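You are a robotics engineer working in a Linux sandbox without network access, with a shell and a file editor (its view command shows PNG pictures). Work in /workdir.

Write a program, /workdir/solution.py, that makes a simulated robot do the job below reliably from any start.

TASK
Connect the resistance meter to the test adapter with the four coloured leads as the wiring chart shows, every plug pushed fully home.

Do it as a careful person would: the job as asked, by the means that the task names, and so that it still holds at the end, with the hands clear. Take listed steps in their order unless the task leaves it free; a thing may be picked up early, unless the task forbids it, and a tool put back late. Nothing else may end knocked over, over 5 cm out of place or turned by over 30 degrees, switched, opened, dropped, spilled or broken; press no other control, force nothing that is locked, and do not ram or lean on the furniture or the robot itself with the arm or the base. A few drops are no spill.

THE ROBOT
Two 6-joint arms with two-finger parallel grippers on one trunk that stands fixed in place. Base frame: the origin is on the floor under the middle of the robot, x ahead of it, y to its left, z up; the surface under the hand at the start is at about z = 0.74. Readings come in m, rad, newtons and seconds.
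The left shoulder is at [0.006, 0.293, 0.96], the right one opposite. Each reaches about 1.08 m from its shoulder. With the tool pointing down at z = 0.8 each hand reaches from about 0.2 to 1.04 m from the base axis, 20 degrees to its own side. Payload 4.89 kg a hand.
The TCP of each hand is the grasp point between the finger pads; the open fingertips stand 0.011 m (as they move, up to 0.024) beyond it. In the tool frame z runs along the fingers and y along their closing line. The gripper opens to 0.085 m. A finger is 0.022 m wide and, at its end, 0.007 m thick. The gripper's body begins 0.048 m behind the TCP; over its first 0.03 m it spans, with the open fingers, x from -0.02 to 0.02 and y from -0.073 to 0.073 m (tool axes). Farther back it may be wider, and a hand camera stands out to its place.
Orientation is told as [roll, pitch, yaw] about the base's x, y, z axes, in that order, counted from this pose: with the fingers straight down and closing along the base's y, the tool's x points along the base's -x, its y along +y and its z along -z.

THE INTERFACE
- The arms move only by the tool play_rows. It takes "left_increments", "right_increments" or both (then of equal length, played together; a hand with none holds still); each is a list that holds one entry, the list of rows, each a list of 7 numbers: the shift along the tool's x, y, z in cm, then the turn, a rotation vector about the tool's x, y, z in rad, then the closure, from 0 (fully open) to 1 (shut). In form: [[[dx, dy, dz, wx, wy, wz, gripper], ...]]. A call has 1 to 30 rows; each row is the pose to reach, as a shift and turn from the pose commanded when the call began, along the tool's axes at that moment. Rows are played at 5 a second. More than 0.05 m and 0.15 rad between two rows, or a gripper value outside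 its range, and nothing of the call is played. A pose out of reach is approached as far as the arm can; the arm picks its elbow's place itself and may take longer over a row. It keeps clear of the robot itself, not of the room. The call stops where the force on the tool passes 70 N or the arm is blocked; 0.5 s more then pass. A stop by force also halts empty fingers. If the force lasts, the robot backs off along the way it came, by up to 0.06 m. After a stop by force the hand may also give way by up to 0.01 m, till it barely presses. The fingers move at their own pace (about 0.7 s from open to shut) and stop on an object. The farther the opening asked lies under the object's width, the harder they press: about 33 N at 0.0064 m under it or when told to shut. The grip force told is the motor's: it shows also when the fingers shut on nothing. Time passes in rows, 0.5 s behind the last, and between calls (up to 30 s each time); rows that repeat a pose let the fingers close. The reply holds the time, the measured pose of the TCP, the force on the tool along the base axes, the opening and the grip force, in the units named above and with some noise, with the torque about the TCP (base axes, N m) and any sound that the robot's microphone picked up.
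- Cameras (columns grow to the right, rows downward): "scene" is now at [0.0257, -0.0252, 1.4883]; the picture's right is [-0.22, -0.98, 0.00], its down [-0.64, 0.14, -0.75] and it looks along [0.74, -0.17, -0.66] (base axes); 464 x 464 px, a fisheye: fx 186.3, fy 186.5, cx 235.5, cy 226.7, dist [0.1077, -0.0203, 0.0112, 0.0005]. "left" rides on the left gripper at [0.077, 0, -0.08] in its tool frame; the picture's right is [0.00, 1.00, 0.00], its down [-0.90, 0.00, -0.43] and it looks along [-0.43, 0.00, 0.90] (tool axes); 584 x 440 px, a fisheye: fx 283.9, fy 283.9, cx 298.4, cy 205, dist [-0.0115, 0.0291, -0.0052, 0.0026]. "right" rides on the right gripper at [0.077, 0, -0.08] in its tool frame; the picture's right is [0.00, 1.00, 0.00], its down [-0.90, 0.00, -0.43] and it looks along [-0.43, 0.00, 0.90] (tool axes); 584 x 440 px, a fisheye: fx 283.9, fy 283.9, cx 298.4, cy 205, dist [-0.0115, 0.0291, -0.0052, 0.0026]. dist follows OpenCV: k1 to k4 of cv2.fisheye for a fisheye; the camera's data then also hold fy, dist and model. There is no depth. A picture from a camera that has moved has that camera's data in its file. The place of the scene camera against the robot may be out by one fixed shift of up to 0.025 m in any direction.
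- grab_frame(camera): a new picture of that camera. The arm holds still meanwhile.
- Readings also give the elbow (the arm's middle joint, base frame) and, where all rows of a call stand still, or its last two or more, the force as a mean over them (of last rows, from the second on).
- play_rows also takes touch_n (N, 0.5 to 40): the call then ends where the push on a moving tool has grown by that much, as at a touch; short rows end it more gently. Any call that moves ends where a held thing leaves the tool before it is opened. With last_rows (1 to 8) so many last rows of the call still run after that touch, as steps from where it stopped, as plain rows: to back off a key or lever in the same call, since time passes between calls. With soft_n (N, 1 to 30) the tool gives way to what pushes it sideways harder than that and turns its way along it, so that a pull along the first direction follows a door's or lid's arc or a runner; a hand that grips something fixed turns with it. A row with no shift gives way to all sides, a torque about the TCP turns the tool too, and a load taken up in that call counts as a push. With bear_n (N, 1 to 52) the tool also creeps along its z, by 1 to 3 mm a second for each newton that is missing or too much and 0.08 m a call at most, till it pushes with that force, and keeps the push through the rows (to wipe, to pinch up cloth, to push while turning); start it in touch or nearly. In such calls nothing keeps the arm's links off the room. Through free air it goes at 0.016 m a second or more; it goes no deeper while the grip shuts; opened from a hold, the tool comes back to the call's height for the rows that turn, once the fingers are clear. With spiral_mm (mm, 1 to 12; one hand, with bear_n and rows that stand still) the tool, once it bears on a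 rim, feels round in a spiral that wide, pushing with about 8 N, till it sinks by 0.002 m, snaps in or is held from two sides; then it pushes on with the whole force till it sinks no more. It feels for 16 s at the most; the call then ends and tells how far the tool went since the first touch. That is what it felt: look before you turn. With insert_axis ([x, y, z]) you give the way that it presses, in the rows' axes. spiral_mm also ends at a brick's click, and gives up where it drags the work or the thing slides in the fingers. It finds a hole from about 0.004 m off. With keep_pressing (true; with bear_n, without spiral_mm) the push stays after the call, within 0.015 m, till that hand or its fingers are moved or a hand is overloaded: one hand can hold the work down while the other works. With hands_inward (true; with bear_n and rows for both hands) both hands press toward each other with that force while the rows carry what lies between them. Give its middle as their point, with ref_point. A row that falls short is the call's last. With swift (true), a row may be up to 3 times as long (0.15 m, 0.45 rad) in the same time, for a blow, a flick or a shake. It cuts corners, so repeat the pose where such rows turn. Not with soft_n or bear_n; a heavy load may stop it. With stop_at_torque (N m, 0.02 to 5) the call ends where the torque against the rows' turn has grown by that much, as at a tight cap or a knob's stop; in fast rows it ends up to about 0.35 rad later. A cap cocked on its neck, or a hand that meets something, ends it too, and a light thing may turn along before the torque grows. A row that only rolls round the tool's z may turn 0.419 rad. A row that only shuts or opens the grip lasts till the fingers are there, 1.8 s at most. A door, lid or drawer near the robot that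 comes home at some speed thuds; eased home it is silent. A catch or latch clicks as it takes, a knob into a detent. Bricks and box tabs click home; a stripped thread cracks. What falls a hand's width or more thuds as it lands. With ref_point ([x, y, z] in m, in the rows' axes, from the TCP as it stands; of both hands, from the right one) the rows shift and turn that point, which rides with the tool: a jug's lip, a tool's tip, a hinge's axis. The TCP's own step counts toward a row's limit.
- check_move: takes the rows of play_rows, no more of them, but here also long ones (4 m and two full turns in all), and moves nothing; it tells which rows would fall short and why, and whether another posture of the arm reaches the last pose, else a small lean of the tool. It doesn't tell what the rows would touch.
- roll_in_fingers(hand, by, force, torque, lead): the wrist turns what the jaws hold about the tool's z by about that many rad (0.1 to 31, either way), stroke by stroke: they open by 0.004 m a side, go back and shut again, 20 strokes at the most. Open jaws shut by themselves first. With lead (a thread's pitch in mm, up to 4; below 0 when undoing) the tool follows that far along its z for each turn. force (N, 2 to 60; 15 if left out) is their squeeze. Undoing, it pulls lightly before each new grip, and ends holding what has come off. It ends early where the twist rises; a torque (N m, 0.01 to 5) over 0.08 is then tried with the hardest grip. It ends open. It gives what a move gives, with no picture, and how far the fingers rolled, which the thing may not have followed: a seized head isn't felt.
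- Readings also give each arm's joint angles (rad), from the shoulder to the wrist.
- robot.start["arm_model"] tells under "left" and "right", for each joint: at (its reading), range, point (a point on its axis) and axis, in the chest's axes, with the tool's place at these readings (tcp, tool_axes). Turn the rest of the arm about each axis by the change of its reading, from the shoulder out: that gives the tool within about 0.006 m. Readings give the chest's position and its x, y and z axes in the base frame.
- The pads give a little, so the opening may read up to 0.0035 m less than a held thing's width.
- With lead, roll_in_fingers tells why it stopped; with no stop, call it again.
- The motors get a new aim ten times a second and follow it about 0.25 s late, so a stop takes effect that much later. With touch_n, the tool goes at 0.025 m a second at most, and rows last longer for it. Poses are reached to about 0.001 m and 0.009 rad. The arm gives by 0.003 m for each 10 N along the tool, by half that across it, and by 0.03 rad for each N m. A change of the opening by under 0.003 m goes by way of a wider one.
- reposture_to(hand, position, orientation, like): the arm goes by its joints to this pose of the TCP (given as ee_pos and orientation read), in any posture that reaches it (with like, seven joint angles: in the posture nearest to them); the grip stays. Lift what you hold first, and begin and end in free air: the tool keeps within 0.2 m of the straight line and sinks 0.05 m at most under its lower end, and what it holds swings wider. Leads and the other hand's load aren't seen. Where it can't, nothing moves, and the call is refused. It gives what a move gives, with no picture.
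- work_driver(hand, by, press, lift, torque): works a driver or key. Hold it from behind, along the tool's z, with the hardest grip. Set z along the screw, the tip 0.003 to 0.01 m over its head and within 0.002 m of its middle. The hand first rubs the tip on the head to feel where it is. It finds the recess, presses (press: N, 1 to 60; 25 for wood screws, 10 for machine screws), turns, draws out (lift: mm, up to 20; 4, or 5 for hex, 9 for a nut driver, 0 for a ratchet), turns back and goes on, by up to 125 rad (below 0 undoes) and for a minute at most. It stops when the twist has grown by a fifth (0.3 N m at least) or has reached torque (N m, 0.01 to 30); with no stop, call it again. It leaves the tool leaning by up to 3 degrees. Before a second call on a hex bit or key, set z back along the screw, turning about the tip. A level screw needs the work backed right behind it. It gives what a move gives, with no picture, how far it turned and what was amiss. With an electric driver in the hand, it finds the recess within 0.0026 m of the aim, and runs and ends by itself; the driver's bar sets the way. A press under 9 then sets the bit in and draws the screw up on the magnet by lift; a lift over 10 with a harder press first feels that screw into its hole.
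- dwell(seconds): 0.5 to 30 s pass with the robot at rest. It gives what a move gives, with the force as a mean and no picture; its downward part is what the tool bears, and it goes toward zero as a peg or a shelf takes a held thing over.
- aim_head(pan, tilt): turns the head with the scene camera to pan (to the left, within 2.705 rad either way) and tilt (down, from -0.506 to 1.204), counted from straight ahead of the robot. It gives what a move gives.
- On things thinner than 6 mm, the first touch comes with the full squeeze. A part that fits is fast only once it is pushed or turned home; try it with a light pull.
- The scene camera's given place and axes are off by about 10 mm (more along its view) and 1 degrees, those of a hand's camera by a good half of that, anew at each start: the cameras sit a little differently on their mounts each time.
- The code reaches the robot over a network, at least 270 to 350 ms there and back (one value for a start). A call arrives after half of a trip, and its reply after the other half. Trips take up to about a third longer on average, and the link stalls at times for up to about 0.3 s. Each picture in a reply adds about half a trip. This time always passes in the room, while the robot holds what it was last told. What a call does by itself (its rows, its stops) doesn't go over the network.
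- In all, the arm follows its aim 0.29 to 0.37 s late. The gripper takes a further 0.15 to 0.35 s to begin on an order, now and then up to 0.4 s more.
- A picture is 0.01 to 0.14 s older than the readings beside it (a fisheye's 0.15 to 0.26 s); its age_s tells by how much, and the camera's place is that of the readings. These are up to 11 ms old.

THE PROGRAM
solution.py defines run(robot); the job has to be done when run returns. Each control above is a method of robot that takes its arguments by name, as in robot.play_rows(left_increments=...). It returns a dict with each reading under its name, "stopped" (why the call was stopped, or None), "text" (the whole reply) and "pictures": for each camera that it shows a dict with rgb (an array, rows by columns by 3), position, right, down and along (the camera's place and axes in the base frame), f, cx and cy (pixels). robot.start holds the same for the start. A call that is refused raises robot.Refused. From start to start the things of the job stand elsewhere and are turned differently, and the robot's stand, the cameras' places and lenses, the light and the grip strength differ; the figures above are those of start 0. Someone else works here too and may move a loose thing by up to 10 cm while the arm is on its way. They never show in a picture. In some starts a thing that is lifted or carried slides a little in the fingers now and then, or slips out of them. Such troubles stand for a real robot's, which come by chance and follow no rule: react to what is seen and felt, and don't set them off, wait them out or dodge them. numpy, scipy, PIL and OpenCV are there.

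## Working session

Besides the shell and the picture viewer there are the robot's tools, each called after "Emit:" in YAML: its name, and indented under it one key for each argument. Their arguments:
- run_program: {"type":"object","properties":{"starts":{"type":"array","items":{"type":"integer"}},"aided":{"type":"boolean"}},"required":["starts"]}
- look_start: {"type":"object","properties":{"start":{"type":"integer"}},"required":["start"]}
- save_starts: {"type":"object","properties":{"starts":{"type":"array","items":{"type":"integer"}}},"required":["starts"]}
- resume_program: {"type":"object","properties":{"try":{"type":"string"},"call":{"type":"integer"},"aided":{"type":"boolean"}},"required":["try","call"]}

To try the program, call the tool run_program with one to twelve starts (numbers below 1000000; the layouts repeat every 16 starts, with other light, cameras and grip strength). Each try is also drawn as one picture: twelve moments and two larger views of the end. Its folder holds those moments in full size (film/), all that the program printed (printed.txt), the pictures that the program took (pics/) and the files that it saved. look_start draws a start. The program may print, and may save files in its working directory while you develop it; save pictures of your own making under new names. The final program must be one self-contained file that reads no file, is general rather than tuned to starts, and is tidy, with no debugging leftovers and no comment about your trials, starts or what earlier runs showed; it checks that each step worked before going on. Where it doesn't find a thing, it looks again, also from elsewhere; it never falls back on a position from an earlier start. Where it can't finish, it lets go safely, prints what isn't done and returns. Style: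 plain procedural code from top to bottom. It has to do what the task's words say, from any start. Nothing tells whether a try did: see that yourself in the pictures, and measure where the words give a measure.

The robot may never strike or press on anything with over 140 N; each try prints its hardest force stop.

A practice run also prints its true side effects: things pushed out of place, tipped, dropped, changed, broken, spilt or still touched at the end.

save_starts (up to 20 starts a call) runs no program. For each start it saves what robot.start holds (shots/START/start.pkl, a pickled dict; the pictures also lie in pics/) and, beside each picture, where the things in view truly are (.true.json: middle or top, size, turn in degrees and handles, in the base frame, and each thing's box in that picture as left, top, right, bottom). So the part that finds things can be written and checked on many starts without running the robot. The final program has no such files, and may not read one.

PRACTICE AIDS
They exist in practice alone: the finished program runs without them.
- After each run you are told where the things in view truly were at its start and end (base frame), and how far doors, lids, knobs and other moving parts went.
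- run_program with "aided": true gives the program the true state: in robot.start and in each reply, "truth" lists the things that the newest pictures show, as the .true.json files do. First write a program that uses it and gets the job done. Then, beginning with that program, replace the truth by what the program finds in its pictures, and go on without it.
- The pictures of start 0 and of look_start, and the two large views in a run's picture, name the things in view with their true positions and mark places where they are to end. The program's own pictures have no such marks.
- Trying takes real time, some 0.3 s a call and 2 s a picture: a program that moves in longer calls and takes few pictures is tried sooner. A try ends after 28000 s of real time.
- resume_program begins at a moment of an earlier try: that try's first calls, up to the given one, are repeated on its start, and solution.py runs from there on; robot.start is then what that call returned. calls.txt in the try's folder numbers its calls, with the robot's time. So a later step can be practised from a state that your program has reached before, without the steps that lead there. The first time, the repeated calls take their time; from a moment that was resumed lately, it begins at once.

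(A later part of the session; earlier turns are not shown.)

```bash
cd /workdir && cat src/10_head.py src/50_motion.py
```

```text
"""Connects a resistance meter to its test adapter with four banana leads, as the wiring chart shows.

The hand cameras are calibrated on the sockets, and the wiring is read from the chart. A plug lies
flat and has to go in upright, so a hand grips it leaning about 45 degrees one way and inserts it
leaning the other way. A plug that can't be gripped so is first laid on a free spot.
"""
from functools import lru_cache
from itertools import combinations, islice, product
from types import SimpleNamespace

import cv2
import numpy as np
from scipy.optimize import least_squares, minimize
from scipy.spatial.transform import Rotation

COLOURS = ("red", "yellow", "green", "black")
SOCKET_NAMES = ("FORCE HI", "SENSE HI", "SENSE LO", "FORCE LO", "A", "B", "C", "D")
HANDS = ("right", "left")
AHEAD, LEFTWARD, UP = np.eye(3)

# Sizes of the equipment, in metres.
PLUG_WIDTH, PLUG_LENGTH, PIN_LENGTH, SLEEVE_LENGTH = 0.014, 0.034, 0.018, 0.0094
CABLE_LENGTH = 0.46
SOCKET_PITCH, RING_RADIUS = 0.044, 0.0087
BOX_FRONT, BOX_BACK, BOX_HALF_WIDTH = 0.030, 0.110, 0.095
METER_HEIGHT, ADAPTER_HEIGHT = 0.0556, 0.0456
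BENCH_FRONT, BENCH_HALF_WIDTH = 0.215, 0.55
CHART_ROW_PITCH = 0.048

# The robot.
TOOL_DOWN = np.diag([-1.0, 1.0, -1.0])
CAMERA_AT = np.array([0.077, 0.0, -0.08])
CAMERA_AXES = np.array([[0.0, 1.0, 0.0], [-0.9031, 0.0, -0.4295], [-0.4295, 0.0, 0.9031]]).T
FULL_GAP, FINGER_HALF_WIDTH = 0.085, 0.011
NOMINAL_TABLE = 0.74

# How plugs are handled: the openings for a lying and a standing one, the first lift, the working grip's leans.
OPEN_GAP, STANDING_GAP, LIFT, WORKING_LEANS = 0.03, 0.026, 0.05, np.radians([45, 35])
PUSH, HOME_TOLERANCE = 20.0, 0.0012


class Trouble(Exception):
    """A step didn't work out."""


class Blocked(Trouble):
    """A plug doesn't go all the way into its socket."""


# ---------------------------------------------------------------- geometry

def unit(v):
    return np.asarray(v, float) / np.linalg.norm(v)


def heading(angle):
    return np.array([np.cos(angle), np.sin(angle), 0.0])


def turn(rotation_vector):
    return Rotation.from_rotvec(rotation_vector).as_matrix()


def turn_between(first, second):
    """The rotation vector from one orientation to another, in the first one's axes."""
    return Rotation.from_matrix(first.T @ second).as_rotvec()


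def tool_axes(roll=0.0, pitch=0.0, yaw=0.0):
    return Rotation.from_euler("xyz", [roll, pitch, yaw]).as_matrix() @ TOOL_DOWN


# ---------------------------------------------------------------- cameras

def make_view(picture, mount):
    """A hand camera's picture with the tool's pose and the camera's pose on the calibrated mount."""
    given = np.column_stack([picture["right"], picture["down"], picture["along"]])
    axes = Rotation.from_matrix(given @ CAMERA_AXES.T).as_matrix()
    view = SimpleNamespace(rgb=np.asarray(picture["rgb"], np.float32), dist=np.asarray(picture["dist"]),
                           focal=np.array([picture["f"], picture["fy"]]),
                           centre=np.array([picture["cx"], picture["cy"]]),
                           tcp=np.asarray(picture["position"]) - axes @ CAMERA_AT, tool=axes)
    set_mount(view, mount)
    return view


def set_mount(view, mount):
    view.eye = view.tcp + view.tool @ (CAMERA_AT + mount[:3])
    view.axes = view.tool @ turn(mount[3:]) @ CAMERA_AXES


def project(view, points):
    q = (np.asarray(points) - view.eye) @ view.axes
    radius = np.hypot(q[..., 0], q[..., 1])
    angle = np.arctan2(radius, q[..., 2])
    bent = angle * np.polyval([*view.dist[::-1], 1.0], angle ** 2)
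    return view.centre + view.focal * q[..., :2] * (bent / np.maximum(radius, 1e-9))[..., None]


def sight_lines(view, pixels):
    xy = (np.asarray(pixels, float) - view.centre) / view.focal
    bent = np.maximum(np.linalg.norm(xy, axis=-1, keepdims=True), 1e-9)
    angle = bent
    for _ in range(12):
        angle = bent / np.polyval([*view.dist[::-1], 1.0], angle ** 2)
    return np.concatenate([xy / bent * np.sin(angle), np.cos(angle)], axis=-1) @ view.axes.T


def on_level(view, pixels, height):
    """Where the pixels' lines of sight meet a level plane."""
    lines = sight_lines(view, pixels)
    return view.eye + lines * ((height - view.eye[2]) / lines[..., 2:])


def sample(image, pixels):
    """The image's values at the pixels, 0 outside it."""
    pixels = np.asarray(pixels, np.float32)
    grid = pixels if pixels.ndim == 3 else pixels.reshape(1, -1, 2)
    values = cv2.remap(image, grid[..., 0], grid[..., 1], cv2.INTER_LINEAR)
    return values.reshape(pixels.shape[:-1] + image.shape[2:])


def level_grid(centre, half_x, half_y, step):
    """Points of a level rectangle: x grows with the row, y with the column."""
    xs = np.arange(-round(half_x / step), round(half_x / step) + 1) * step
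    ys = np.arange(-round(half_y / step), round(half_y / step) + 1) * step
    x, y = np.meshgrid(xs, ys, indexing="ij")
    return np.asarray(centre) + np.stack([x, y, np.zeros_like(x)], axis=-1)


def peaks(score, least, spacing):
    """(row, column) of the local maxima above a least score, the best first."""
    top = cv2.dilate(score, np.ones((spacing, spacing), np.uint8))
    rows, columns = np.nonzero((score >= top) & (score > least))
    order = np.argsort(-score[rows, columns])
    return list(zip(rows[order], columns[order]))


# ---------------------------------------------------------------- reach and clearance

def in_reach(job, hand, pose, least_bend=0.28):
    """Whether the arm gets to the pose in its usual posture, clear of its joints' ends."""
    arm = job.arms[hand]
    position, axes = pose
    pan_axis, shoulder_axis = arm.axis[0], arm.axis[1]
    wrist = position - axes[:, 2] * np.linalg.norm(arm.tcp - arm.wrist) - arm.point[0]
    offset = (arm.wrist - arm.point[0]) @ shoulder_axis
    radius = np.hypot(wrist[0], wrist[1])
    if radius < 0.3:
        return False
    pan = np.arctan2(wrist[1], wrist[0]) - np.arcsin(offset / radius)
    across = heading(pan + np.pi / 2)
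    link = np.cross(axes[:, 2], across)
    if np.linalg.norm(link) < 0.4:
        return False
    forearm_end = wrist - offset * across - unit(link) * arm.wrist_link
    span = np.linalg.norm(forearm_end)
    bend = (span ** 2 - arm.upper ** 2 - arm.fore ** 2) / (2 * arm.upper * arm.fore)
    return bend < np.cos(least_bend) and abs(yaw_of(axes) - pan) < 2.7


def within_reach(job, hand, pose):
    """The pose, drawn toward the arm's base as far as it takes to reach it."""
    inward = unit((job.arms[hand].point[0] - pose[0]) * [1, 1, 0])
    drawn = (shifted(pose, inward * distance) for distance in np.arange(0, 0.3, 0.01))
    return next((option for option in drawn if in_reach(job, hand, option, 0.2)), pose)


def describe_arm(start, hand):
    """The arm's dimensions, in the base frame, from the robot's own model of it."""
    model = start["arm_model"][hand]
    point = np.array(model["point"]) + start["chest position"]
    axis = np.array(model["axis"])
    tcp = np.array(model["tcp"]) + start["chest position"]

    def between(first, second):
        return np.linalg.norm(np.cross(point[second] - point[first], axis[1]))

    wrist = point[5] + axis[5] * ((point[6] - point[5]) @ axis[5])
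    return SimpleNamespace(point=point, axis=axis, tcp=tcp, wrist=wrist, upper=between(1, 3), fore=between(3, 4),
                           wrist_link=np.linalg.norm(wrist - point[5]))


def yaw_of(axes):
    return np.arctan2(-axes[0, 1], axes[1, 1])


def finger_reach(gap):
    """How far the fingertips stand beyond the TCP: they swing forward as they close."""
    return 0.011 + np.sqrt(0.0575 ** 2 - (0.037 - (FULL_GAP - gap) / 2) ** 2) - 0.044


@lru_cache
def hand_points(gap):
    """Points on the outside of the fingers, the gripper's body and its camera, in tool axes."""
    tip, inner = finger_reach(gap), gap / 2
    sections = np.array([[tip, inner, inner + 0.007, 0.011], [tip - 0.034, inner, inner + 0.015, 0.013],
                         [tip - 0.051, inner, inner + 0.031, 0.02], [-0.07, 0, 0.071, 0.02],
                         [-0.078, 0, 0.055, 0.048], [-0.14, 0, 0.048, 0.048], [-0.24, 0, 0.06, 0.06]])
    points = []
    for first, second in zip(sections, sections[1:]):
        for z, near, far, half in np.linspace(first, second, 6):
            points += [[x, side * y, z] for x in np.linspace(-half, half, 5)
                       for y in np.linspace(near, far, 4) for side in (-1, 1)]
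    points += [CAMERA_AT + [x, y, z] for x in (-0.025, 0, 0.025) for y in (-0.025, 0, 0.025) for z in (-0.04, -0.015, 0.012)]
    return np.array(points)


def placed(points, pose):
    return pose[0] + points @ pose[1].T


def block_distance(points, block):
    centre, axes, half = block
    beyond = np.abs((points - centre) @ axes) - half
    return np.linalg.norm(np.maximum(beyond, 0), axis=-1) + np.minimum(beyond.max(axis=-1), 0)


def clearance(points, blocks):
    return min((block_distance(points, block).min() for block in blocks), default=np.inf)


def box_block(four, height):
    """The box under a row of four sockets."""
    side = unit(four[0] - four[3]) * np.sign(four[0, 1] - four[3, 1])
    back = np.cross(side, UP)
    centre = four.mean(axis=0) + back * (BOX_BACK - BOX_FRONT) / 2 - UP * height / 2
    return centre, np.column_stack([back, side, UP]), np.array([(BOX_BACK + BOX_FRONT) / 2, BOX_HALF_WIDTH, height / 2])


def plug_block(plug):
    return plug.centre + plug.axes[:, 0] * 0.004, plug.axes, np.array([0.031, PLUG_WIDTH / 2, PLUG_WIDTH / 2])


def fixed_blocks(job):
    """The boxes, the part on the adapter, the chart and the plugs that stand in their sockets."""
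    if job.sockets is None:
        return []
    centre, axes, half = job.boxes[1]
    blocks = job.boxes + [(centre + axes @ [0.045, 0, half[2]], axes, np.array([0.022, 0.028, 0.036])),
                          (np.array([job.chart_x + 0.05, centre[1], job.table]), np.eye(3), np.array([0.13, 0.6, 0.45]))]
    return blocks + [(job.sockets[socket], np.eye(3), np.array([0.008, 0.008, 0.06])) for socket in job.seated]


def support_under(job, point):
    """The height of the bench or box under a point."""
    for centre, axes, half in job.boxes:
        if (np.abs((point - centre) @ axes) < half)[:2].all():
            return centre[2] + half[2]
    return job.table


# ---------------------------------------------------------------- moving

def measured(job, hand):
    return np.array(job.reading[hand + "_ee_pos"], float), tool_axes(*job.reading[hand + "_orientation"])


def gap_of(job, hand):
    return job.reading[hand + "_finger_gap"]


def shifted(pose, shift):
    return pose[0] + shift, pose[1]


def poses_between(first, last, step, turn_step=0.135):
    """Evenly spaced poses up to the last one; the wrist never turns through its back position."""
    yaws = yaw_of(first[1]), yaw_of(last[1])
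    leans = [turn(-yaw * UP) @ pose[1] for yaw, pose in zip(yaws, (first, last))]
    lean = turn_between(*leans)
    angle = np.linalg.norm((yaws[1] - yaws[0]) * UP + leans[0] @ lean) + 0.15 * np.linalg.norm(lean)
    count = int(np.ceil(max(np.linalg.norm(last[0] - first[0]) / step, angle / turn_step, 1)))
    return [(first[0] + (last[0] - first[0]) * share,
             turn((yaws[0] + (yaws[1] - yaws[0]) * share) * UP) @ leans[0] @ turn(lean * share))
            for share in np.arange(1, count + 1) / count]


def play(job, hand, poses, **options):
    """One call through these poses. Returns why it stopped, or None."""
    position, axes = job.aim[hand]
    closure = float(1 - job.gap[hand] / FULL_GAP)
    rows = [[*map(float, (pose[0] - position) @ axes * 100), *map(float, turn_between(axes, pose[1])), closure]
            for pose in poses]
    try:
        job.reading = job.robot.play_rows(**{hand + "_increments": [rows]}, **options)
    except job.robot.Refused as refusal:
        raise Trouble(f"a move of the {hand} hand was refused: {refusal}") from refusal
    job.snapped |= any(line.startswith("heard") and "snap" in line for line in job.reading["text"].splitlines())
    now = measured(job, hand)
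    astray = np.linalg.norm(now[0] - poses[-1][0]) > 0.018 or np.linalg.norm(turn_between(now[1], poses[-1][1])) > 0.07
    job.aim[hand] = now if job.reading["stopped"] or astray or "bear_n" in options else poses[-1]
    return job.reading["stopped"] or ("it fell short" if astray and "bear_n" not in options else None)


def move(job, hand, waypoints, step=0.045, rest=0, **options):
    """Through the waypoints in free air, then still for so many rows."""
    poses = [job.aim[hand]]
    for leg in zip(poses + waypoints, waypoints):
        for pose in poses_between(*leg, step):
            poses += poses_between(poses[-1], within_reach(job, hand, pose), 0.048, 0.145)
    poses = poses[1:] + poses[-1:] * rest
    while poses:
        start = job.aim[hand][1]
        count = next((k for k, pose in enumerate(poses[:30]) if np.linalg.norm(turn_between(start, pose[1])) > 2.4), 30)
        stopped = play(job, hand, poses[:count], **options)
        if stopped:
            raise Trouble(f"the {hand} hand stopped on its way: {stopped}")
        poses = poses[count:]


def set_gap(job, hand, gap):
    job.gap[hand] = gap
    play(job, hand, [job.aim[hand]] * 2)


def make_good(job, hand, pose):
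    """Aims beyond the pose by as much as the arm has stayed short of it."""
    error = pose[0] - measured(job, hand)[0]
    if np.linalg.norm(error) > 0.002:
        play(job, hand, [shifted(job.aim[hand], 0.8 * error)] * 2, touch_n=5.0)


def overhead(job, hand, pose):
    """An upright pose above the given one and above all that stands on the bench."""
    return within_reach(job, hand, (np.append(pose[0][:2], max(pose[0][2], job.table + 0.21)), tool_axes(yaw=yaw_of(pose[1]))))


def route(job, hand, goal):
    """Waypoints to the goal: straight if that is clear, else over the top."""
    start = job.aim[hand]
    blocks, points = fixed_blocks(job), hand_points(job.gap[hand])[::3]
    rise, descent = overhead(job, hand, start), overhead(job, hand, goal)
    room = min(0.025, *(0.8 * clearance(placed(points, pose), blocks) for pose in (start, goal)))
    for waypoints in ([goal], [descent, goal], [rise, goal]):
        poses = [pose for leg in zip([start] + waypoints, waypoints) for pose in poses_between(*leg, 0.02)]
        if all(in_reach(job, hand, pose, 0.2) and clearance(placed(points, pose), blocks) > room for pose in poses):
            return waypoints
    return [rise, descent, goal]


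def park(job, hand):
    """Takes the hand up and out of the other one's way."""
    base = job.arms[hand].point[0]
    goal = np.array([base[0] + 0.5, base[1] * (1.1 if hand == "left" else 1.7), job.table + 0.28]), TOOL_DOWN
    if np.linalg.norm(job.aim[hand][0] - goal[0]) > 0.02:
        move(job, hand, route(job, hand, goal))


def other_hand(hand):
    return HANDS[1 - HANDS.index(hand)]


def travel(job, hand, goal, rest=0):
    park(job, other_hand(hand))
    move(job, hand, route(job, hand, goal), rest=rest)


# ---------------------------------------------------------------- looking

def take_view(job, hand, of_bench=True):
    view = make_view(job.robot.grab_frame(camera=hand)["pictures"][hand], job.mount[hand])
    view.clear, view.boxes = clear_of_hand(view), job.boxes
    if of_bench:
        job.grey[hand] = bench_grey(view)
    view.maps = colour_maps(view, job.grey[hand])
    return view


def viewing_pose(target, axes, distance):
    """The tool's pose that has the target well ahead of the fingers in the picture."""
    line = np.array([-np.sin(0.2), 0, np.cos(0.2)])
    return target - axes @ (distance * line + CAMERA_AT), axes


def look(job, hand, target, distance, leans, keep_in_sight=(), of_bench=True):
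    """A view of the target from the first of the (roll, pitch, yaw) that is in reach and unhindered."""
    blocks = fixed_blocks(job)
    for lean in leans:
        pose = viewing_pose(target, tool_axes(*lean), distance)
        eye = placed(CAMERA_AT, pose)
        if (in_reach(job, hand, pose) and clearance(placed(hand_points(job.gap[hand]), pose), blocks) > 0.02
                and all(clearance(np.linspace(point, eye, 40), blocks) > 0 for point in keep_in_sight)):
            travel(job, hand, pose, rest=1)
            return take_view(job, hand, of_bench)
    return None


def look_down(job, hand, target, distance=0.33):
    toward = target - job.arms[hand].point[0]
    yaw = np.arctan2(toward[1], toward[0])
    return look(job, hand, target, distance, [(0, 0.1, 0), (0, -0.05, 0), (0, -0.05, yaw), (0, -0.25, yaw), (0, -0.5, yaw)])
```

```bash
cd /workdir && cat src/60_survey.py src/40_plugs.py; cat dev/appendix.py dev/resume.py
```

```text
# ---------------------------------------------------------------- getting to know the bench

def set_sockets(job, sockets):
    job.sockets = sockets
    job.table = (sockets[:4, 2].mean() - METER_HEIGHT + sockets[4:, 2].mean() - ADAPTER_HEIGHT) / 2
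    job.boxes = [box_block(sockets[:4], METER_HEIGHT), box_block(sockets[4:], ADAPTER_HEIGHT)]
    job.edge_x = sockets[:, 0].mean() - BENCH_FRONT
    job.chart_x = sockets[:, 0].max() + 0.27


def locate_sockets(job):
    """Finds the sockets and calibrates the right camera on them, from several sides."""
    for x, y in ((0.8, -0.25), (0.8, -0.4), (0.8, -0.1), (0.7, -0.25), (0.9, -0.25), (0.75, -0.55), (0.75, 0.05)):
        view = look_down(job, "right", np.array([x, y, job.table]), 0.36)
        sockets = None if view is None else find_sockets(view)
        if sockets is None:
            continue
        set_sockets(job, sockets)
        meter, adapter, both = sockets[:4].mean(axis=0), sockets[4:].mean(axis=0), sockets.mean(axis=0)
        views = [view]
        for target, distance, roll, pitch, yaw in ((adapter, 0.21, 0, 0, -0.8), (adapter, 0.2, 0, -0.6, 0),
                                                   (meter, 0.2, 0, -0.6, 0.5), (meter, 0.21, 0, 0, 0.9),
                                                   (both, 0.25, 0.35, -0.1, 0)):
            views.append(look(job, "right", target, distance, [(roll, pitch - more, yaw) for more in (0, 0.15, 0.3)]))
        mount, sockets, misfit = calibrate([view for view in views if view is not None], sockets, False)
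        if misfit < 0.8:
            job.mount["right"] = mount
            set_sockets(job, sockets)
            return
    raise Trouble("the sockets were not found")


def calibrate_left(job):
    """Calibrates the left camera on the meter's sockets."""
    views = []
    for distance in (0.23, 0.27):
        for pitch, yaw in ((-0.25, 0.3), (-0.7, -0.4), (-0.2, -1.0)):
            views.append(look(job, "left", job.sockets[:3].mean(axis=0), distance,
                              [(0, pitch - more, yaw) for more in (0, 0.15, 0.3)]))
        mount, _, misfit = calibrate([view for view in views if view is not None], job.sockets, True)
        if misfit < 1.2:
            job.mount["left"] = mount
            return
    raise Trouble("the left camera doesn't see the meter's sockets")


def read_wiring(job):
    """{colour: (meter socket, adapter socket)} from the chart behind the boxes."""
    for aside, back in ((0, 0.45), (0.12, 0.45), (-0.12, 0.45), (0, 0.55), (0.25, 0.5), (-0.25, 0.5)):
        middle = job.sockets.mean(axis=0) + [0.3, aside, 0.18]
        view = look(job, "right", middle, back, [(0, -1.25, 0), (0, -1.1, 0)])
        chart = None if view is None else read_chart(view, middle)
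        if chart is not None:
            job.chart_x = chart[1]
            return chart[0]
    raise Trouble("the wiring chart could not be read")


# ---------------------------------------------------------------- finding loose plugs

def nearer_hand(job, point):
    return min(HANDS, key=lambda hand: np.linalg.norm(point - job.arms[hand].point[0]))


def anchors_of(job, colour):
    """The places of the sockets that hold a plug of this colour."""
    return [job.sockets[socket] for socket in job.seated if job.seated[socket] == colour]


def in_sight(job, view, point):
    return (sample(view.clear, project(view, point)[None])[0] > 0.5
            and clearance(np.linspace(point, view.eye, 60), job.boxes) > 0)


def on_bench(job, point):
    """Whether the point is over the bench, and not down in the slot between the boxes."""
    in_slot = all(block_distance(point, box) < 0.035 for box in job.boxes) and point[2] < job.table + 0.03
    return (job.edge_x - 0.01 < point[0] < job.chart_x - 0.04 and not in_slot
            and abs(point[1] - job.sockets[:, 1].mean()) < BENCH_HALF_WIDTH)


def loose_plugs_in(job, view, colour):
    """What looks like a loose plug of this colour on the bench or on a box, the best fit first."""
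    plugs = []
    standing = [anchor + UP * PLUG_LENGTH / 2 for anchor in anchors_of(job, colour)]
    for level in (job.table, job.sockets[0, 2], job.sockets[4, 2]):
        def possible(point):
            line = unit(point - view.eye)
            return (abs(support_under(job, point) - level) < 0.003 and on_bench(job, point) and in_sight(job, view, point)
                    and all(np.linalg.norm(np.cross(other - view.eye, line)) > 0.014 for other in standing))

        plugs += spot_plugs(view, colour, level, possible)
    return sorted(plugs, key=lambda plug: plug.misfit)


def note_plugs(job, view):
    """Brings the list of loose plugs up to date with what the view shows."""
    job.loose = [plug for plug in job.loose if not in_sight(job, view, plug.centre)
                 or sample(view.maps[plug.colour], project(view, plug.centre)[None])[0] > 0.2]
    for colour in COLOURS:
        left_over = 2 - len(anchors_of(job, colour))
        if left_over:
            fresh = [plug for plug in loose_plugs_in(job, view, colour) if plug.misfit < GOOD_FIT][:left_over]
            old = [plug for plug in job.loose if plug.colour == colour
                   and all(np.linalg.norm(plug.centre - new.centre) > 0.015 for new in fresh)]
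            job.loose = [plug for plug in job.loose if plug.colour != colour] + (fresh + old)[:left_over]


def search_points(job):
    """Places to look at that together cover the bench."""
    middle = job.sockets.mean(axis=0)
    return [np.array([middle[0] + x, middle[1] + y, job.table]) for x in (0, 0.16) for y in (0.4, 0, -0.35, 0.22, -0.5)]


def side_of(job, colour):
    """1 if the lead's loose plugs lie left of the boxes' middle, -1 if right of it, 0 if none is known."""
    return np.sign(sum(plug.centre[1] - job.sockets[:, 1].mean() for plug in job.loose if plug.colour == colour))


def lead_of(job, socket):
    return next(colour for colour in COLOURS if socket in job.wiring[colour])


def survey(job):
    """Looks over the bench till all eight plugs are seen. Returns which lead is in the way of which neighbour."""
    over = dict.fromkeys(product(COLOURS, COLOURS), 0)
    for point in search_points(job):
        hand = nearer_hand(job, point)
        view = look_down(job, hand, point, 0.36) if len(job.loose) < 8 else None
        if view is not None:
            note_plugs(job, view)
            for socket, colour in cables_on_sockets(view, job.sockets):
                over[colour, lead_of(job, socket)] = 3
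    for hand, side in zip(HANDS, (-1, 1)):
        loops = [plug.centre - 0.17 * plug.axes[:, 0] for plug in job.loose if side_of(job, plug.colour) == side]
        view = look_down(job, hand, np.mean(loops, axis=0), 0.3) if len(loops) > 2 else None
        for upper, lower in [] if view is None else crossings(view, job.table):
            over[upper, lower] += 1
    return {pair: votes * (side_of(job, pair[0]) == side_of(job, pair[1])) for pair, votes in over.items()}


def measure_plug(job, hand, wide, rough):
    """The plug's full pose from the wide view and a close one from a side; None if it isn't a loose plug."""
    yaw = (np.arctan2(rough.axes[1, 0], rough.axes[0, 0]) + np.pi / 2) % np.pi - np.pi / 2
    side = 1 if (wide.eye - rough.centre) @ heading(yaw + np.pi / 2) > 0 else -1
    corners = placed(BODY_CORNERS[::3], (rough.centre + UP * 0.002, rough.axes))
    for rolls in ((0.5, -0.55), (-0.3, 0.2)):
        leans = [(side * roll, pitch, yaw) for pitch in (0.1, -0.1, -0.35) for roll in rolls]
        leans += [(0, -0.45, yaw), (0, -0.45, 0), (0, -0.7, 0), (0, 0, yaw), (0, -0.2, 0)]
        close = look(job, hand, rough.centre, 0.2, leans, corners) or look(job, hand, rough.centre, 0.27, leans, [rough.centre])
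        plug = None if close is None else pose_of_plug([wide, close], rough)
        if plug is not None and any(np.linalg.norm(plug.centre - UP * PLUG_LENGTH / 2 - anchor) < 0.012
                                    for anchor in anchors_of(job, plug.colour)):
            return None
        if plug is not None or rough.misfit > GOOD_FIT:
            return plug
    return rough if rough.misfit < GOOD_FIT / 2 and not misses_at(job, rough) else None


def find_plug(job, colour, socket):
    """A wide view and a loose plug of this colour in it; of two, the one on the socket's side of the lead."""
    side = np.sign(job.sockets[socket, 1] - job.sockets[list(job.wiring[colour]), 1].mean())
    known = sorted((plug.centre for plug in job.loose if plug.colour == colour), key=lambda point: -side * point[1])
    anchors = anchors_of(job, colour)
    last = (known + anchors + [job.sockets[socket]])[0]
    points = [point for point in search_points(job) if all(np.linalg.norm(point - anchor) < 0.6 for anchor in anchors)]
    points = [point + 0.03 * AHEAD for point in known] + sorted(points, key=lambda point: np.linalg.norm(point - last))
    doubtful = []
    for point in points[:1] + points:
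        hand = "right" if socket >= 4 and point[1] < job.sockets[0, 1] + 0.15 else nearer_hand(job, point)
        wide = look_down(job, hand, point)
        if wide is None:
            continue
        note_plugs(job, wide)
        plugs = loose_plugs_in(job, wide, colour)
        likely = [plug for plug in plugs if plug.misfit < GOOD_FIT][:2]
        for rough in likely if anchors else sorted(likely, key=lambda plug: -side * plug.centre[1]):
            plug = measure_plug(job, hand, wide, rough)
            if plug is not None:
                yield wide, plug
        doubtful += [(hand, wide, plug) for plug in plugs if plug.misfit >= GOOD_FIT]
    for hand, wide, rough in sorted(doubtful, key=lambda seen: seen[2].misfit)[:4]:
        plug = measure_plug(job, hand, wide, rough)
        if plug is not None:
            yield wide, plug


# ---------------------------------------------------------------- plugs in pictures

BODY_CORNERS = np.array([(np.array([PLUG_LENGTH, PLUG_WIDTH, PLUG_WIDTH]) / 2 - bevel) * [a, s, n]
                         for a in (-1, 1) for s in (-1, 1) for n in (-1, 1) for bevel in 0.0021 * (1 - np.eye(3))])
PIN_TIP = np.array([PLUG_LENGTH / 2 + PIN_LENGTH, 0, 0])
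STANDING_AXES = np.column_stack([-UP, -LEFTWARD, -AHEAD])
GOOD_FIT = 0.22


def make_plug(colour, centre, axes):
    """A plug by the middle of its body and its axes: toward the pin's tip, sideways, and the third."""
    return SimpleNamespace(colour=colour, centre=np.array(centre, float), axes=axes, misfit=0.0)


def lying_axes(angle):
    return np.column_stack([heading(angle), heading(angle + np.pi / 2), UP])


def depth_inside(view, centre, axes, pixels, cable=0.0):
    """How many pixels each pixel lies inside the outline of a plug's body, its sleeve and a length of cable."""
    corners = project(view, centre + BODY_CORNERS @ axes.T)
    hull = corners[cv2.convexHull(corners.astype(np.float32), returnPoints=False)[:, 0]]
    edges = np.roll(hull, -1, axis=0) - hull
    inward = edges[:, ::-1] * [-1, 1] / np.maximum(np.linalg.norm(edges, axis=1, keepdims=True), 1e-9)
    body = (pixels @ inward.T - (hull * inward).sum(axis=1)).min(axis=1)
    length = SLEEVE_LENGTH + cable
    root, end = project(view, centre - np.outer([PLUG_LENGTH / 2, PLUG_LENGTH / 2 + length], axes[:, 0]))
    share = np.clip((pixels - root) @ (end - root) / max((end - root) @ (end - root), 1e-9), 0, 1)
    radius = np.interp(share * length, [0, SLEEVE_LENGTH + 0.001, SLEEVE_LENGTH + 0.003], [0.0049, 0.0025, 0.0016])
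    scale = view.focal[0] / np.linalg.norm(centre - view.eye)
    return np.maximum(body, radius * scale - np.linalg.norm(pixels - root - np.outer(share, end - root), axis=1))


def silhouette(view, centre, axes, pixels):
    return ramp(depth_inside(view, centre, axes, pixels, 0.015), -1.4, 1.4)


def colour_bounds(view, plug):
    """The least and the most that each pixel may have of the plug's colour.

    Black gets its leeway only on the open bench: the grey brackets of the boxes would pass for plugs.
    """
    if plug.colour == "black" and clearance(plug.centre[None], view.boxes) > 0.024:
        return view.maps["surely black"], view.maps["maybe black"]
    return view.maps[plug.colour], view.maps[plug.colour]


def fit_plug(views, plug, free):
    """The plug moved to fit its colour in the views; free picks from x, y, z and the three turns."""
    for margin in (0.009, 0.004):
        patches = []
        for view in views:
            scale = view.focal[0] / np.linalg.norm(plug.centre - view.eye)
            half, stride = int(0.045 * scale), 1 + (scale > 1900)
            pixels = np.round(project(view, plug.centre)) + np.mgrid[-half:half:stride, -half:half:stride].reshape(2, -1).T
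            pixels = pixels[depth_inside(view, plug.centre, plug.axes, pixels) > -margin * scale]
            shown = sample(view.clear, pixels) > 0.5
            if shown.mean() < 0.85:
                plug = make_plug(plug.colour, plug.centre, plug.axes)
                plug.misfit = np.inf
                return plug
            pixels = pixels[shown]
            area = PLUG_LENGTH * PLUG_WIDTH * (scale / stride) ** 2
            patches.append((view, pixels, [sample(bound, pixels) for bound in colour_bounds(view, plug)], area))

        def moved(x):
            change = np.zeros(6)
            change[free] = x
            return plug.centre + change[:3] * 0.001, turn(change[3:] * 0.05) @ plug.axes

        def misfit(x):
            centre, axes = moved(x)
            shapes = [(silhouette(view, centre, axes, pixels), seen, area) for view, pixels, seen, area in patches]
            return np.concatenate([(shape - np.clip(shape, *seen)) / np.sqrt(area) for shape, seen, area in shapes])

        fit = least_squares(lambda x: misfit(x - 1), np.ones(len(free)), diff_step=0.02, max_nfev=25, ftol=1e-3)
        plug = make_plug(plug.colour, *moved(fit.x - 1))
        plug.misfit = 2 * fit.cost / len(views)
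    return plug


def spot_plugs(view, colour, height, possible):
    """Plugs of one colour that seem to lie on a level, at places that pass the test."""
    grid = level_grid(on_level(view, view.centre - [0, 40], height + 0.009), 0.24, 0.36, 0.001)
    blobs = (sample(view.maps[colour] * view.clear, project(view, grid)) > 0.5).astype(np.uint8)
    blobs = cv2.morphologyEx(blobs, cv2.MORPH_CLOSE, np.ones((3, 3), np.uint8))
    blobs = cv2.morphologyEx(blobs, cv2.MORPH_OPEN, cv2.getStructuringElement(cv2.MORPH_ELLIPSE, (11, 11)))
    count, labels = cv2.connectedComponents(blobs)
    found = []
    for label in range(1, count):
        points = grid[labels == label][:, :2]
        if not 220 < len(points) < 2200:
            continue
        long, short = np.linalg.svd(points - points.mean(axis=0), full_matrices=False)[2]
        angle = np.arctan2(long[1], long[0])
        shifts = [0 * long] + ([] if len(points) < 1000 else [short * 0.008, -short * 0.008, long * 0.016, -long * 0.016])
        for shift in shifts:
            centre = np.append(points.mean(axis=0) + shift, height + PLUG_WIDTH / 2)
            if possible(centre):
                fits = [fit_plug([view], make_plug(colour, centre, lying_axes(angle + half)), [0, 1, 5]) for half in (0, np.pi)]
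                found.append(min(fits, key=lambda plug: plug.misfit))
    plugs = []
    for plug in sorted(found, key=lambda plug: plug.misfit):
        if (plug.misfit < 0.7 and possible(plug.centre)
                and all(np.linalg.norm(plug.centre - other.centre) > 0.012 for other in plugs)):
            plugs.append(plug)
    return plugs


def pose_of_plug(views, rough):
    """The pose that fits two views, from a rough one that lies flat; None if no plug fits them."""
    def best_fit(starts, free):
        return min((fit_plug(views, plug, free) for plug in starts), key=lambda plug: plug.misfit)

    both_ways = [rough.axes, turn(np.pi * UP) @ rough.axes]
    flat = best_fit([make_plug(rough.colour, rough.centre, axes) for axes in both_ways], [0, 1, 5])
    starts = [flat]
    if flat.misfit > GOOD_FIT:
        line = (views[0].eye - rough.centre) / (views[0].eye - rough.centre)[2]
        starts += [make_plug(rough.colour, rough.centre + line * rise, axes @ turn([0, pitch, 0]))
                   for axes in both_ways for rise in (0.012, 0.03) for pitch in (0.1, 0.9)]
    free = best_fit(starts, [0, 1, 2, 3, 4, 5])
    sunk = placed(BODY_CORNERS, (free.centre, free.axes))[:, 2].min() < rough.centre[2] - PLUG_WIDTH / 2 - 0.0025
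    best = flat if sunk or flat.misfit < 1.3 * free.misfit + 0.01 else free
    return best if best.misfit < GOOD_FIT + 0.06 else None


def coverage(rgb, rough):
    """A rough mask with its edge refined, by unmixing the colours just inside and just outside it."""
    mask, disc = (rough > 0.5).astype(np.float32), cv2.getStructuringElement(cv2.MORPH_ELLIPSE, (7, 7))
    inner, outer = [cv2.GaussianBlur(rgb * core[..., None], (0, 0), 2.5) / (cv2.GaussianBlur(core, (0, 0), 2.5)[..., None] + 1e-6)
                    for core in (cv2.erode(mask, disc), cv2.erode(1 - mask, disc))]
    share = ((rgb - outer) * (inner - outer)).sum(axis=2) / (((inner - outer) ** 2).sum(axis=2) + 1)
    return np.where(cv2.dilate(mask, disc) > cv2.erode(mask, disc), np.clip(share, 0, 1), mask)


def height_above_home(view, socket, colour):
    """How far a plug of this colour stands out of the socket at this place; None if the view doesn't show one."""
    side = unit(np.cross(UP, socket - view.eye))
    across, up = np.meshgrid(np.arange(-0.013, 0.0131, 0.0005), np.arange(0.024, 0.052, 0.0005))
    grid = project(view, socket + across[..., None] * side + up[..., None] * UP)
    seen = coverage(sample(view.rgb, grid), sample(view.maps[colour], grid)).ravel()
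    others = np.max([sample(view.maps[other], grid) for other in COLOURS[:3] if other != colour], axis=0)
    weight = 1 - cv2.dilate(others, np.ones((5, 5), np.uint8)).ravel()

    def misfit(x):
        rise, aside, spin = (x - 10) * [0.001, 0.001, 0.2]
        centre = socket + side * aside + UP * (PLUG_LENGTH / 2 + rise)
        depth = depth_inside(view, centre, turn(UP * spin) @ STANDING_AXES, grid.reshape(-1, 2), 0.004)
        return weight * (ramp(depth, -1.4, 1.4) - seen)

    fit = min((least_squares(misfit, [10 + rise, 10, 10 + spin], diff_step=0.005, bounds=([6, 7, 0], [24, 13, 20]),
                             loss="soft_l1", f_scale=0.2) for rise, spin in ((0, 0), (4, 0), (1, 3))), key=lambda fit: fit.cost)
    return (fit.x[0] - 10) * 0.001 if weight.mean() > 0.6 and fit.cost < 0.03 * len(seen) else None


# ---------------------------------------------------------------- cables in pictures

def cable_lines(values):
    """For 16 directions and each pixel of a millimetre map, how much cable runs on to both sides of it."""
    lines = []
    for angle in np.arange(16) * np.pi / 16:
        kernel = np.zeros((29, 29), np.float32)
        for reach in range(6, 15):
            kernel[round(14 + reach * np.sin(angle)), round(14 + reach * np.cos(angle))] += 1 / 9
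        lines.append(np.minimum(cv2.filter2D(values, -1, kernel), cv2.filter2D(values, -1, np.flip(kernel))))
    return np.array(lines)


def crossings(view, table):
    """(upper colour, lower colour) for each place where two cables cross on the bench."""
    pixels = project(view, level_grid(on_level(view, view.centre - [0, 60], table + 0.003), 0.2, 0.22, 0.001))
    maps = {colour: sample(view.maps[colour] * view.clear, pixels) for colour in COLOURS}
    lines = {colour: cable_lines(values) for colour, values in maps.items()}
    runs = {colour: (along.max(axis=0), along.argmax(axis=0)) for colour, along in lines.items()}
    found = []
    for pair in combinations(COLOURS, 2):
        (first, first_way), (second, second_way) = runs[pair[0]], runs[pair[1]]
        crossed = (np.minimum(first, second) > 0.24) & (np.abs((first_way - second_way + 8) % 16 - 8) > 1)
        found += [sorted(pair, key=lambda colour: -maps[colour][spot] / runs[colour][0][spot])
                  for spot in peaks(first * second * crossed, 0.12, 15)]
    return found


def cable_area(view, socket, colour):
    """How many square millimetres of a colour show close around a socket's ring, leaving out the print behind it."""
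    points = level_grid(socket - 0.005 * AHEAD, 0.014, 0.019, 0.001).reshape(-1, 3)
    pixels = project(view, points[np.linalg.norm(points - socket, axis=1) > RING_RADIUS + 0.002])
    return sample(view.maps[colour] * view.clear, pixels).sum()


def cables_on_sockets(view, sockets):
    """(socket, colour) for cables that lie close to sockets; black can't be told from the print there."""
    found = []
    for index, socket in enumerate(sockets):
        points = level_grid(socket, 0.022, 0.022, 0.001).reshape(-1, 3)
        pixels = project(view, points[np.linalg.norm(points - socket, axis=1) > RING_RADIUS + 0.004])
        found += [(index, colour) for colour in COLOURS[:3] if sample(view.maps[colour] * view.clear, pixels).sum() > 30]
    return found



# ================= development logging =================
import pickle as _pk, time as _tm, traceback as _tb, copy as _cp
_log=open('log.txt','w'); _st={'n':0,'truth':None,'job':None,'views':[],'calls':0,'snaps':{}}
np.set_printoptions(precision=1,suppress=True,linewidth=220)
def _p(*a):
    t=_st['job'].reading['t'] if _st['job'] is not None else 0
    print(f'[{t:6.1f} v{_st["n"]} c{_st["calls"]}]',*a,file=_log,flush=True)
def _f(x):
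    if isinstance(x,SimpleNamespace) and hasattr(x,'colour'): return f'<{x.colour} {x.centre*1000} a{np.round(x.axes[:,0]*100)} m{x.misfit:.2f}>'
    if isinstance(x,SimpleNamespace): return '.'
    if isinstance(x,np.ndarray): return str(x*1000) if x.size<=6 else (f'rpy{np.degrees(Rotation.from_matrix(x@TOOL_DOWN).as_euler("xyz"))}' if x.shape==(3,3) else 'arr')
    if isinstance(x,(tuple,list)): return '('+', '.join(_f(y) for y in x[:6])+')'
    if isinstance(x,dict): return str({k:v for k,v in x.items() if v})
    if isinstance(x,float): return f'{x:.4f}'
    return str(x)
def _wrap(name,args=True):
    if name not in globals(): return
    f=globals()[name]
    def g(*a,**k):
        t0=_tm.process_time()
        try: r=f(*a,**k)
        except Trouble as e: _p(name,'TROUBLE',e); raise
        _p(name,_f(a[1:]) if args else '','->',_f(r),f'cpu {_tm.process_time()-t0:.1f}' if _tm.process_time()-t0>3 else ''); return r
    globals()[name]=g
for _n in ('calibrate','read_chart','free_spot','survey','crossings','cables_on_sockets'): _wrap(_n,False)
for _n in ('pick','lay_down','push_home','bring_over','fetch','recover','lead_order','sweep','unplug','height_above_home','lay_out','inspect','wipe','standing_grip','make_way','cable_area'): _wrap(_n)
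def _truth_near(plug):
    T=[t for t in _st['truth'] or [] if t['name']==plug.colour+' plug']
    if not T: return ''
    c=plug.centre+plug.axes[:,0]*0.0045; t=min(T,key=lambda t:np.linalg.norm(t['centre']-c))
    return f"true-belief {(t['centre']-c)*1000} tilt {t['tilt']} vs {np.degrees(np.arccos(-plug.axes[2,0])):.0f} yaw {t['yaw']-90} vs {np.degrees(np.arctan2(plug.axes[1,0],plug.axes[0,0])):.0f}"
_measure=measure_plug
def measure_plug(job,hand,wide,rough):
    r=_measure(job,hand,wide,rough); _p('measure',hand,_f(rough),'->',_f(r),_truth_near(r or rough)); return r
def _snap(job,what):
    d={k:_cp.deepcopy(v) for k,v in vars(job).items() if k not in('robot','reading','view')}
    _st['snaps'][_st['calls']]=d; _p('=====',what)
_LIMIT=1900
_advance=advance
def advance(job,colour,socket):
    if job.reading['t']-_st.setdefault('t0',job.reading['t'])>_LIMIT: raise RuntimeError('dev time limit')
    _snap(job,f'advance {colour} {socket} seated {job.seated}'); return _advance(job,colour,socket)
_inspect=inspect
def inspect(job):
    _snap(job,f'inspect seated {job.seated}'); return _inspect(job)
_push=push_home
def push_home(job,hand,socket):
    if 'truth' in job.robot.start: take_view(job,hand,False)
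    return _push(job,hand,socket)
_play=play
def play(job,hand,poses,**o):
    _st['job']=job
    r=_play(job,hand,poses,**o); R=job.reading; now=measured(job,hand)
    _p('   play',hand[0],len(poses),o if 'insert_axis' not in o else 'spiral',_f(poses[-1]),'err',(now[0]-poses[-1][0])*1000,turn_between(poses[-1][1],now[1])*1000,'F',R[hand+'_contact_force'],'gap',R[hand+'_finger_gap'],(R['stopped'] or '').split(';')[0].replace('the force on the tool changed by as much as was asked','touch').replace('stopped in ',''),[l for l in R['text'].split('\n') if l.startswith(('heard','the right tool','the left tool')) or (r and not R['stopped'] and ': [' not in l and len(l)>30)] or '')
    return r
_take=take_view
class _Spy:
    def __init__(s,r): s.r=r
    def __getattr__(s,k):
        f=getattr(s.r,k)
        if k in('start','Refused'): return f
        def g(**kw):
            r=f(**kw); _st['calls']+=1
            if k=='grab_frame': _st['truth']=r.get('truth'); _st['pic']=r['pictures'][kw['camera']]
            return r
        return g
def take_view(job,hand,*a,**k):
    import sys
    v=_take(job,hand,*a,**k); _st['n']+=1; _st['job']=job
    fr=sys._getframe(1); who=[]
    while fr and len(who)<4:
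        if fr.f_code.co_name not in ('g','look','look_down'): who.append(fr.f_code.co_name)
        fr=fr.f_back
    pic=dict(_st['pic']); ok,pic['png']=cv2.imencode('.png',pic.pop('rgb')[:,:,::-1])
    _st['views'].append(dict(n=_st['n'],hand=hand,who=who,pic=pic,truth=_st['truth'],mount=job.mount[hand],grey=job.grey[hand],t=job.reading['t'],
        held=None if job.held[hand] is None else dict(vars(job.held[hand])),sockets=job.sockets,seated=dict(job.seated),table=job.table,chart_x=job.chart_x,gap=gap_of(job,hand),wiring=job.wiring))
    msg=''
    if job.held[hand] is not None and _st['truth']:
        h=job.held[hand]; c=v.tcp+v.tool@(h.centre+h.axes[:,0]*0.0045); a_=v.tool@h.axes[:,0]
        T=[t for t in _st['truth'] if t['name']==h.colour+' plug']
        if T:
            t=min(T,key=lambda t:np.linalg.norm(t['centre']-c))
            msg=f"HELD true-belief(a,s,n) {(t['centre']-c)@v.tool@h.axes*1000} tilt {t['tilt']} believed {np.degrees(np.arccos(-a_[2])):.0f}"
    _p('   view',hand[0],who[0],msg)
    return v
_run=run
def run(robot):
    try: _run(_Spy(robot))
    except Exception: _tb.print_exc(); _p(_tb.format_exc()); print('CRASH')
    job=_st['job']
    try:
        if job.sockets is not None:
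            look_down(job,'right',job.sockets.mean(axis=0)+[0.04,0,0],0.33)
            _p('END',job.seated); park(job,'right')
    except Exception as e: _p('end fail',e)
    _pk.dump(_st['views'],open('views.pkl','wb')); _pk.dump(_st['snaps'],open('snaps.pkl','wb'))
# usage: resume.py run_dir call [body]  -> builds solution.py that goes on from that snapshot
import sys,pickle,base64,subprocess
S=pickle.load(open(sys.argv[1]+'/snaps.pkl','rb')); c=int(sys.argv[2]); body=sys.argv[3] if len(sys.argv)>3 else 'connect_all(job, getattr(job,"order",("black","yellow","green","red")))'
open('/workdir/tmp/res_extra.py','w').write(f'''
def _run(robot):
    import base64
    job=SimpleNamespace(**_pk.loads(base64.b64decode({base64.b64encode(pickle.dumps(S[c]))!r})))
    job.robot,job.reading,job.view=robot,robot.start,None
    _st['job']=job; _st['calls']={c}
    try:
        {body}
    except Trouble as e: print(e)
    for hand in HANDS: park(job,hand)
    print(job.seated)
''')
subprocess.run(['/workdir/build.sh','dev','tmp/res_extra.py'])
```

```bash
cd /workdir && cp -r src tmp/src_v7a && cat tmp/brief.py tmp/show.py tmp/ends.py && ls runs | tail -12 && python3 tmp/brief.py runs/015_start32 | head -80 | cut -c1-200
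```

```text
import sys,re
for run in sys.argv[1:]:
    print('##',run); out=''
    for l in open(run+'/log.txt'):
        m=re.match(r'\[ *([\d.]+) v(\d+) c(\d+)\] (.*)',l)
        if not m: continue
        t,v,c,s=m.groups(); s=s.strip()
        if s.startswith('====='):
            w=s.split(); key=' '.join(w[1:4]) if w[1]=='advance' else 'inspect'
            if key!=out.split('|')[0].split(' ',2)[-1].strip() or len(out)>150:
                if out: print(out)
                out=f'{float(t):.0f}s c{c} {key.replace("advance ","")} |'; out=f'{float(t):.0f}s c{c} {key} |'
            else: out+=f' c{c}'
        elif s.startswith('fetch'): out+=' fetch' if 'True' in s else ' NOFETCH'
        elif s.startswith('pick') and 'TROUBLE' not in s: out+=' '+s[6].upper()
        elif 'TROUBLE' in s: out+=' !'+s.split('TROUBLE ')[1][-32:]+'!'
        elif 'HELD' in s:
            m=re.search(r'\[(.*)\] tilt (\d+)',s); e=[round(float(x)) for x in m.group(1).split()]
            out+=f' v{v}'+(f'{e}t{m.group(2)}'.replace(' ','') if max(map(abs,e))>2 or int(m.group(2))>6 else '')
        elif s.startswith('play') and 'spiral' in s: out+=' sp'
        elif s.startswith('push_home'): out+=' ok' if 'True' in s else ' NOSNAP'
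        elif s.startswith('height_above'):
            r=float(s.split('->')[1].split()[0].replace('None','inf'))*1000
            if r>1.2: out+=f' {r:.1f}(v{v})'
        elif s.startswith('sweep'): out+=' sweep'+s.split(')')[0].split()[-1]
        elif s.startswith('unplug'): out+=' unplug'+s.split(',')[1].strip()
        elif s.startswith('make_way'): out+=' MAKEWAY'
        elif s.startswith('wipe'): out+=' WIPE'
        elif s.startswith('play') and "'touch_n': 12" in s and not out.endswith('~'): out+='~'
        elif s.startswith('lay_out'): out+=' LAYOUT'
        elif s.startswith('measure') and '-> None' in s: out+=f' nopose(v{v})'
        elif s.startswith('lead_order'): print(s)
        if s.startswith('play') and ('pop' in s or 'thud' in s): out+=' POP' if 'pop' in s else ' THUD'
    print(out)
# usage: show.py run_dir out cols scale n1 n2 ...   (views from views.pkl)
import sys,pickle,cv2,numpy as np
V={v['n']:v for v in pickle.load(open(sys.argv[1]+'/views.pkl','rb'))}
out=sys.argv[2]; cols=int(sys.argv[3]); sc=float(sys.argv[4]); ims=[]
for a in sys.argv[5:]:
    crop=None
    if ':' in a:
        a,c=a.split(':'); crop=list(map(int,c.split(',')))
    n=int(a); n=max(V)+1+n if n<0 else n
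    im=cv2.imdecode(V[n]['pic']['png'],1)
    if crop: im=im[crop[1]:crop[3],crop[0]:crop[2]]
    im=cv2.resize(im,None,fx=sc,fy=sc,interpolation=cv2.INTER_CUBIC if sc>1 else cv2.INTER_AREA)
    cv2.putText(im,f"{n} {V[n]['who'][0]}",(5,18),0,0.6,(0,255,255),1); ims.append(im)
H=max(i.shape[0] for i in ims);W=max(i.shape[1] for i in ims)
rows=(len(ims)+cols-1)//cols
o=np.zeros((rows*H,cols*W,3),np.uint8)
for k,i in enumerate(ims): o[k//cols*H:k//cols*H+i.shape[0],k%cols*W:k%cols*W+i.shape[1]]=i
cv2.imwrite(out,o)
import sys,pickle,cv2,numpy as np
T=[]
for run in sys.argv[2:]:
    V=pickle.load(open(run+'/views.pkl','rb')); im=cv2.imdecode(V[-1]['pic']['png'],1)[20:250,110:490]
    im=np.clip(im*(150/np.median(im)),0,255).astype(np.uint8); im=cv2.resize(im,None,fx=1.3,fy=1.3,interpolation=cv2.INTER_CUBIC)
    cv2.putText(im,run[5:],(4,16),0,0.55,(0,0,255),1); T.append(im)
while len(T)%3: T.append(T[0]*0)
cv2.imwrite(sys.argv[1],np.vstack([np.hstack(T[i:i+3]) for i in range(0,len(T),3)]))
011_start27
011_start29
011_start30
011_start39
015_start27
015_start29
015_start30
015_start32
015_start34
015_start41
016_start34
017_start32
## runs/015_start32
lead_order ({}) -> (black, yellow, green, red)
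78s c37 advance black 3 | L fetch c50 R sp ok
158s c71 advance black 5 | R fetch c91 nopose(v39) R fetch c131 NOFETCH R sp ok
443s c182 advance yellow 1 | L fetch c195 L ok
510s c214 advance yellow 4 | L fetch c227 POP !is caught beside the yellow plug! NOFETCH c239 R sp NOSNAP sweep1 ok 3.9(v68) 3.3(v69) 4.8(v70) POP unplug4 sweep-1 ok 3.8(v71) 3.4(v72) 3.4(v73) POP unp
733s c303 advance yellow 4 | R sp ok 5.7(v76) 5.2(v77) 4.3(v78) POP unplug4 sweep1 ok 4.9(v79) 4.2(v80) 3.4(v81) POP unplug4 sweep-1 sp NOSNAP c369 R sp NOSNAP sweep1 ok 5.4(v84) 4.3(v85) 3.4(v86) POP
1037s c427 advance yellow 4 | R ok 3.8(v89) 3.5(v90) 5.0(v91) POP unplug4 sweep1 sp ok 1.3(v92)
1124s c469 advance green 7 | R fetch c482 R sp ok
```

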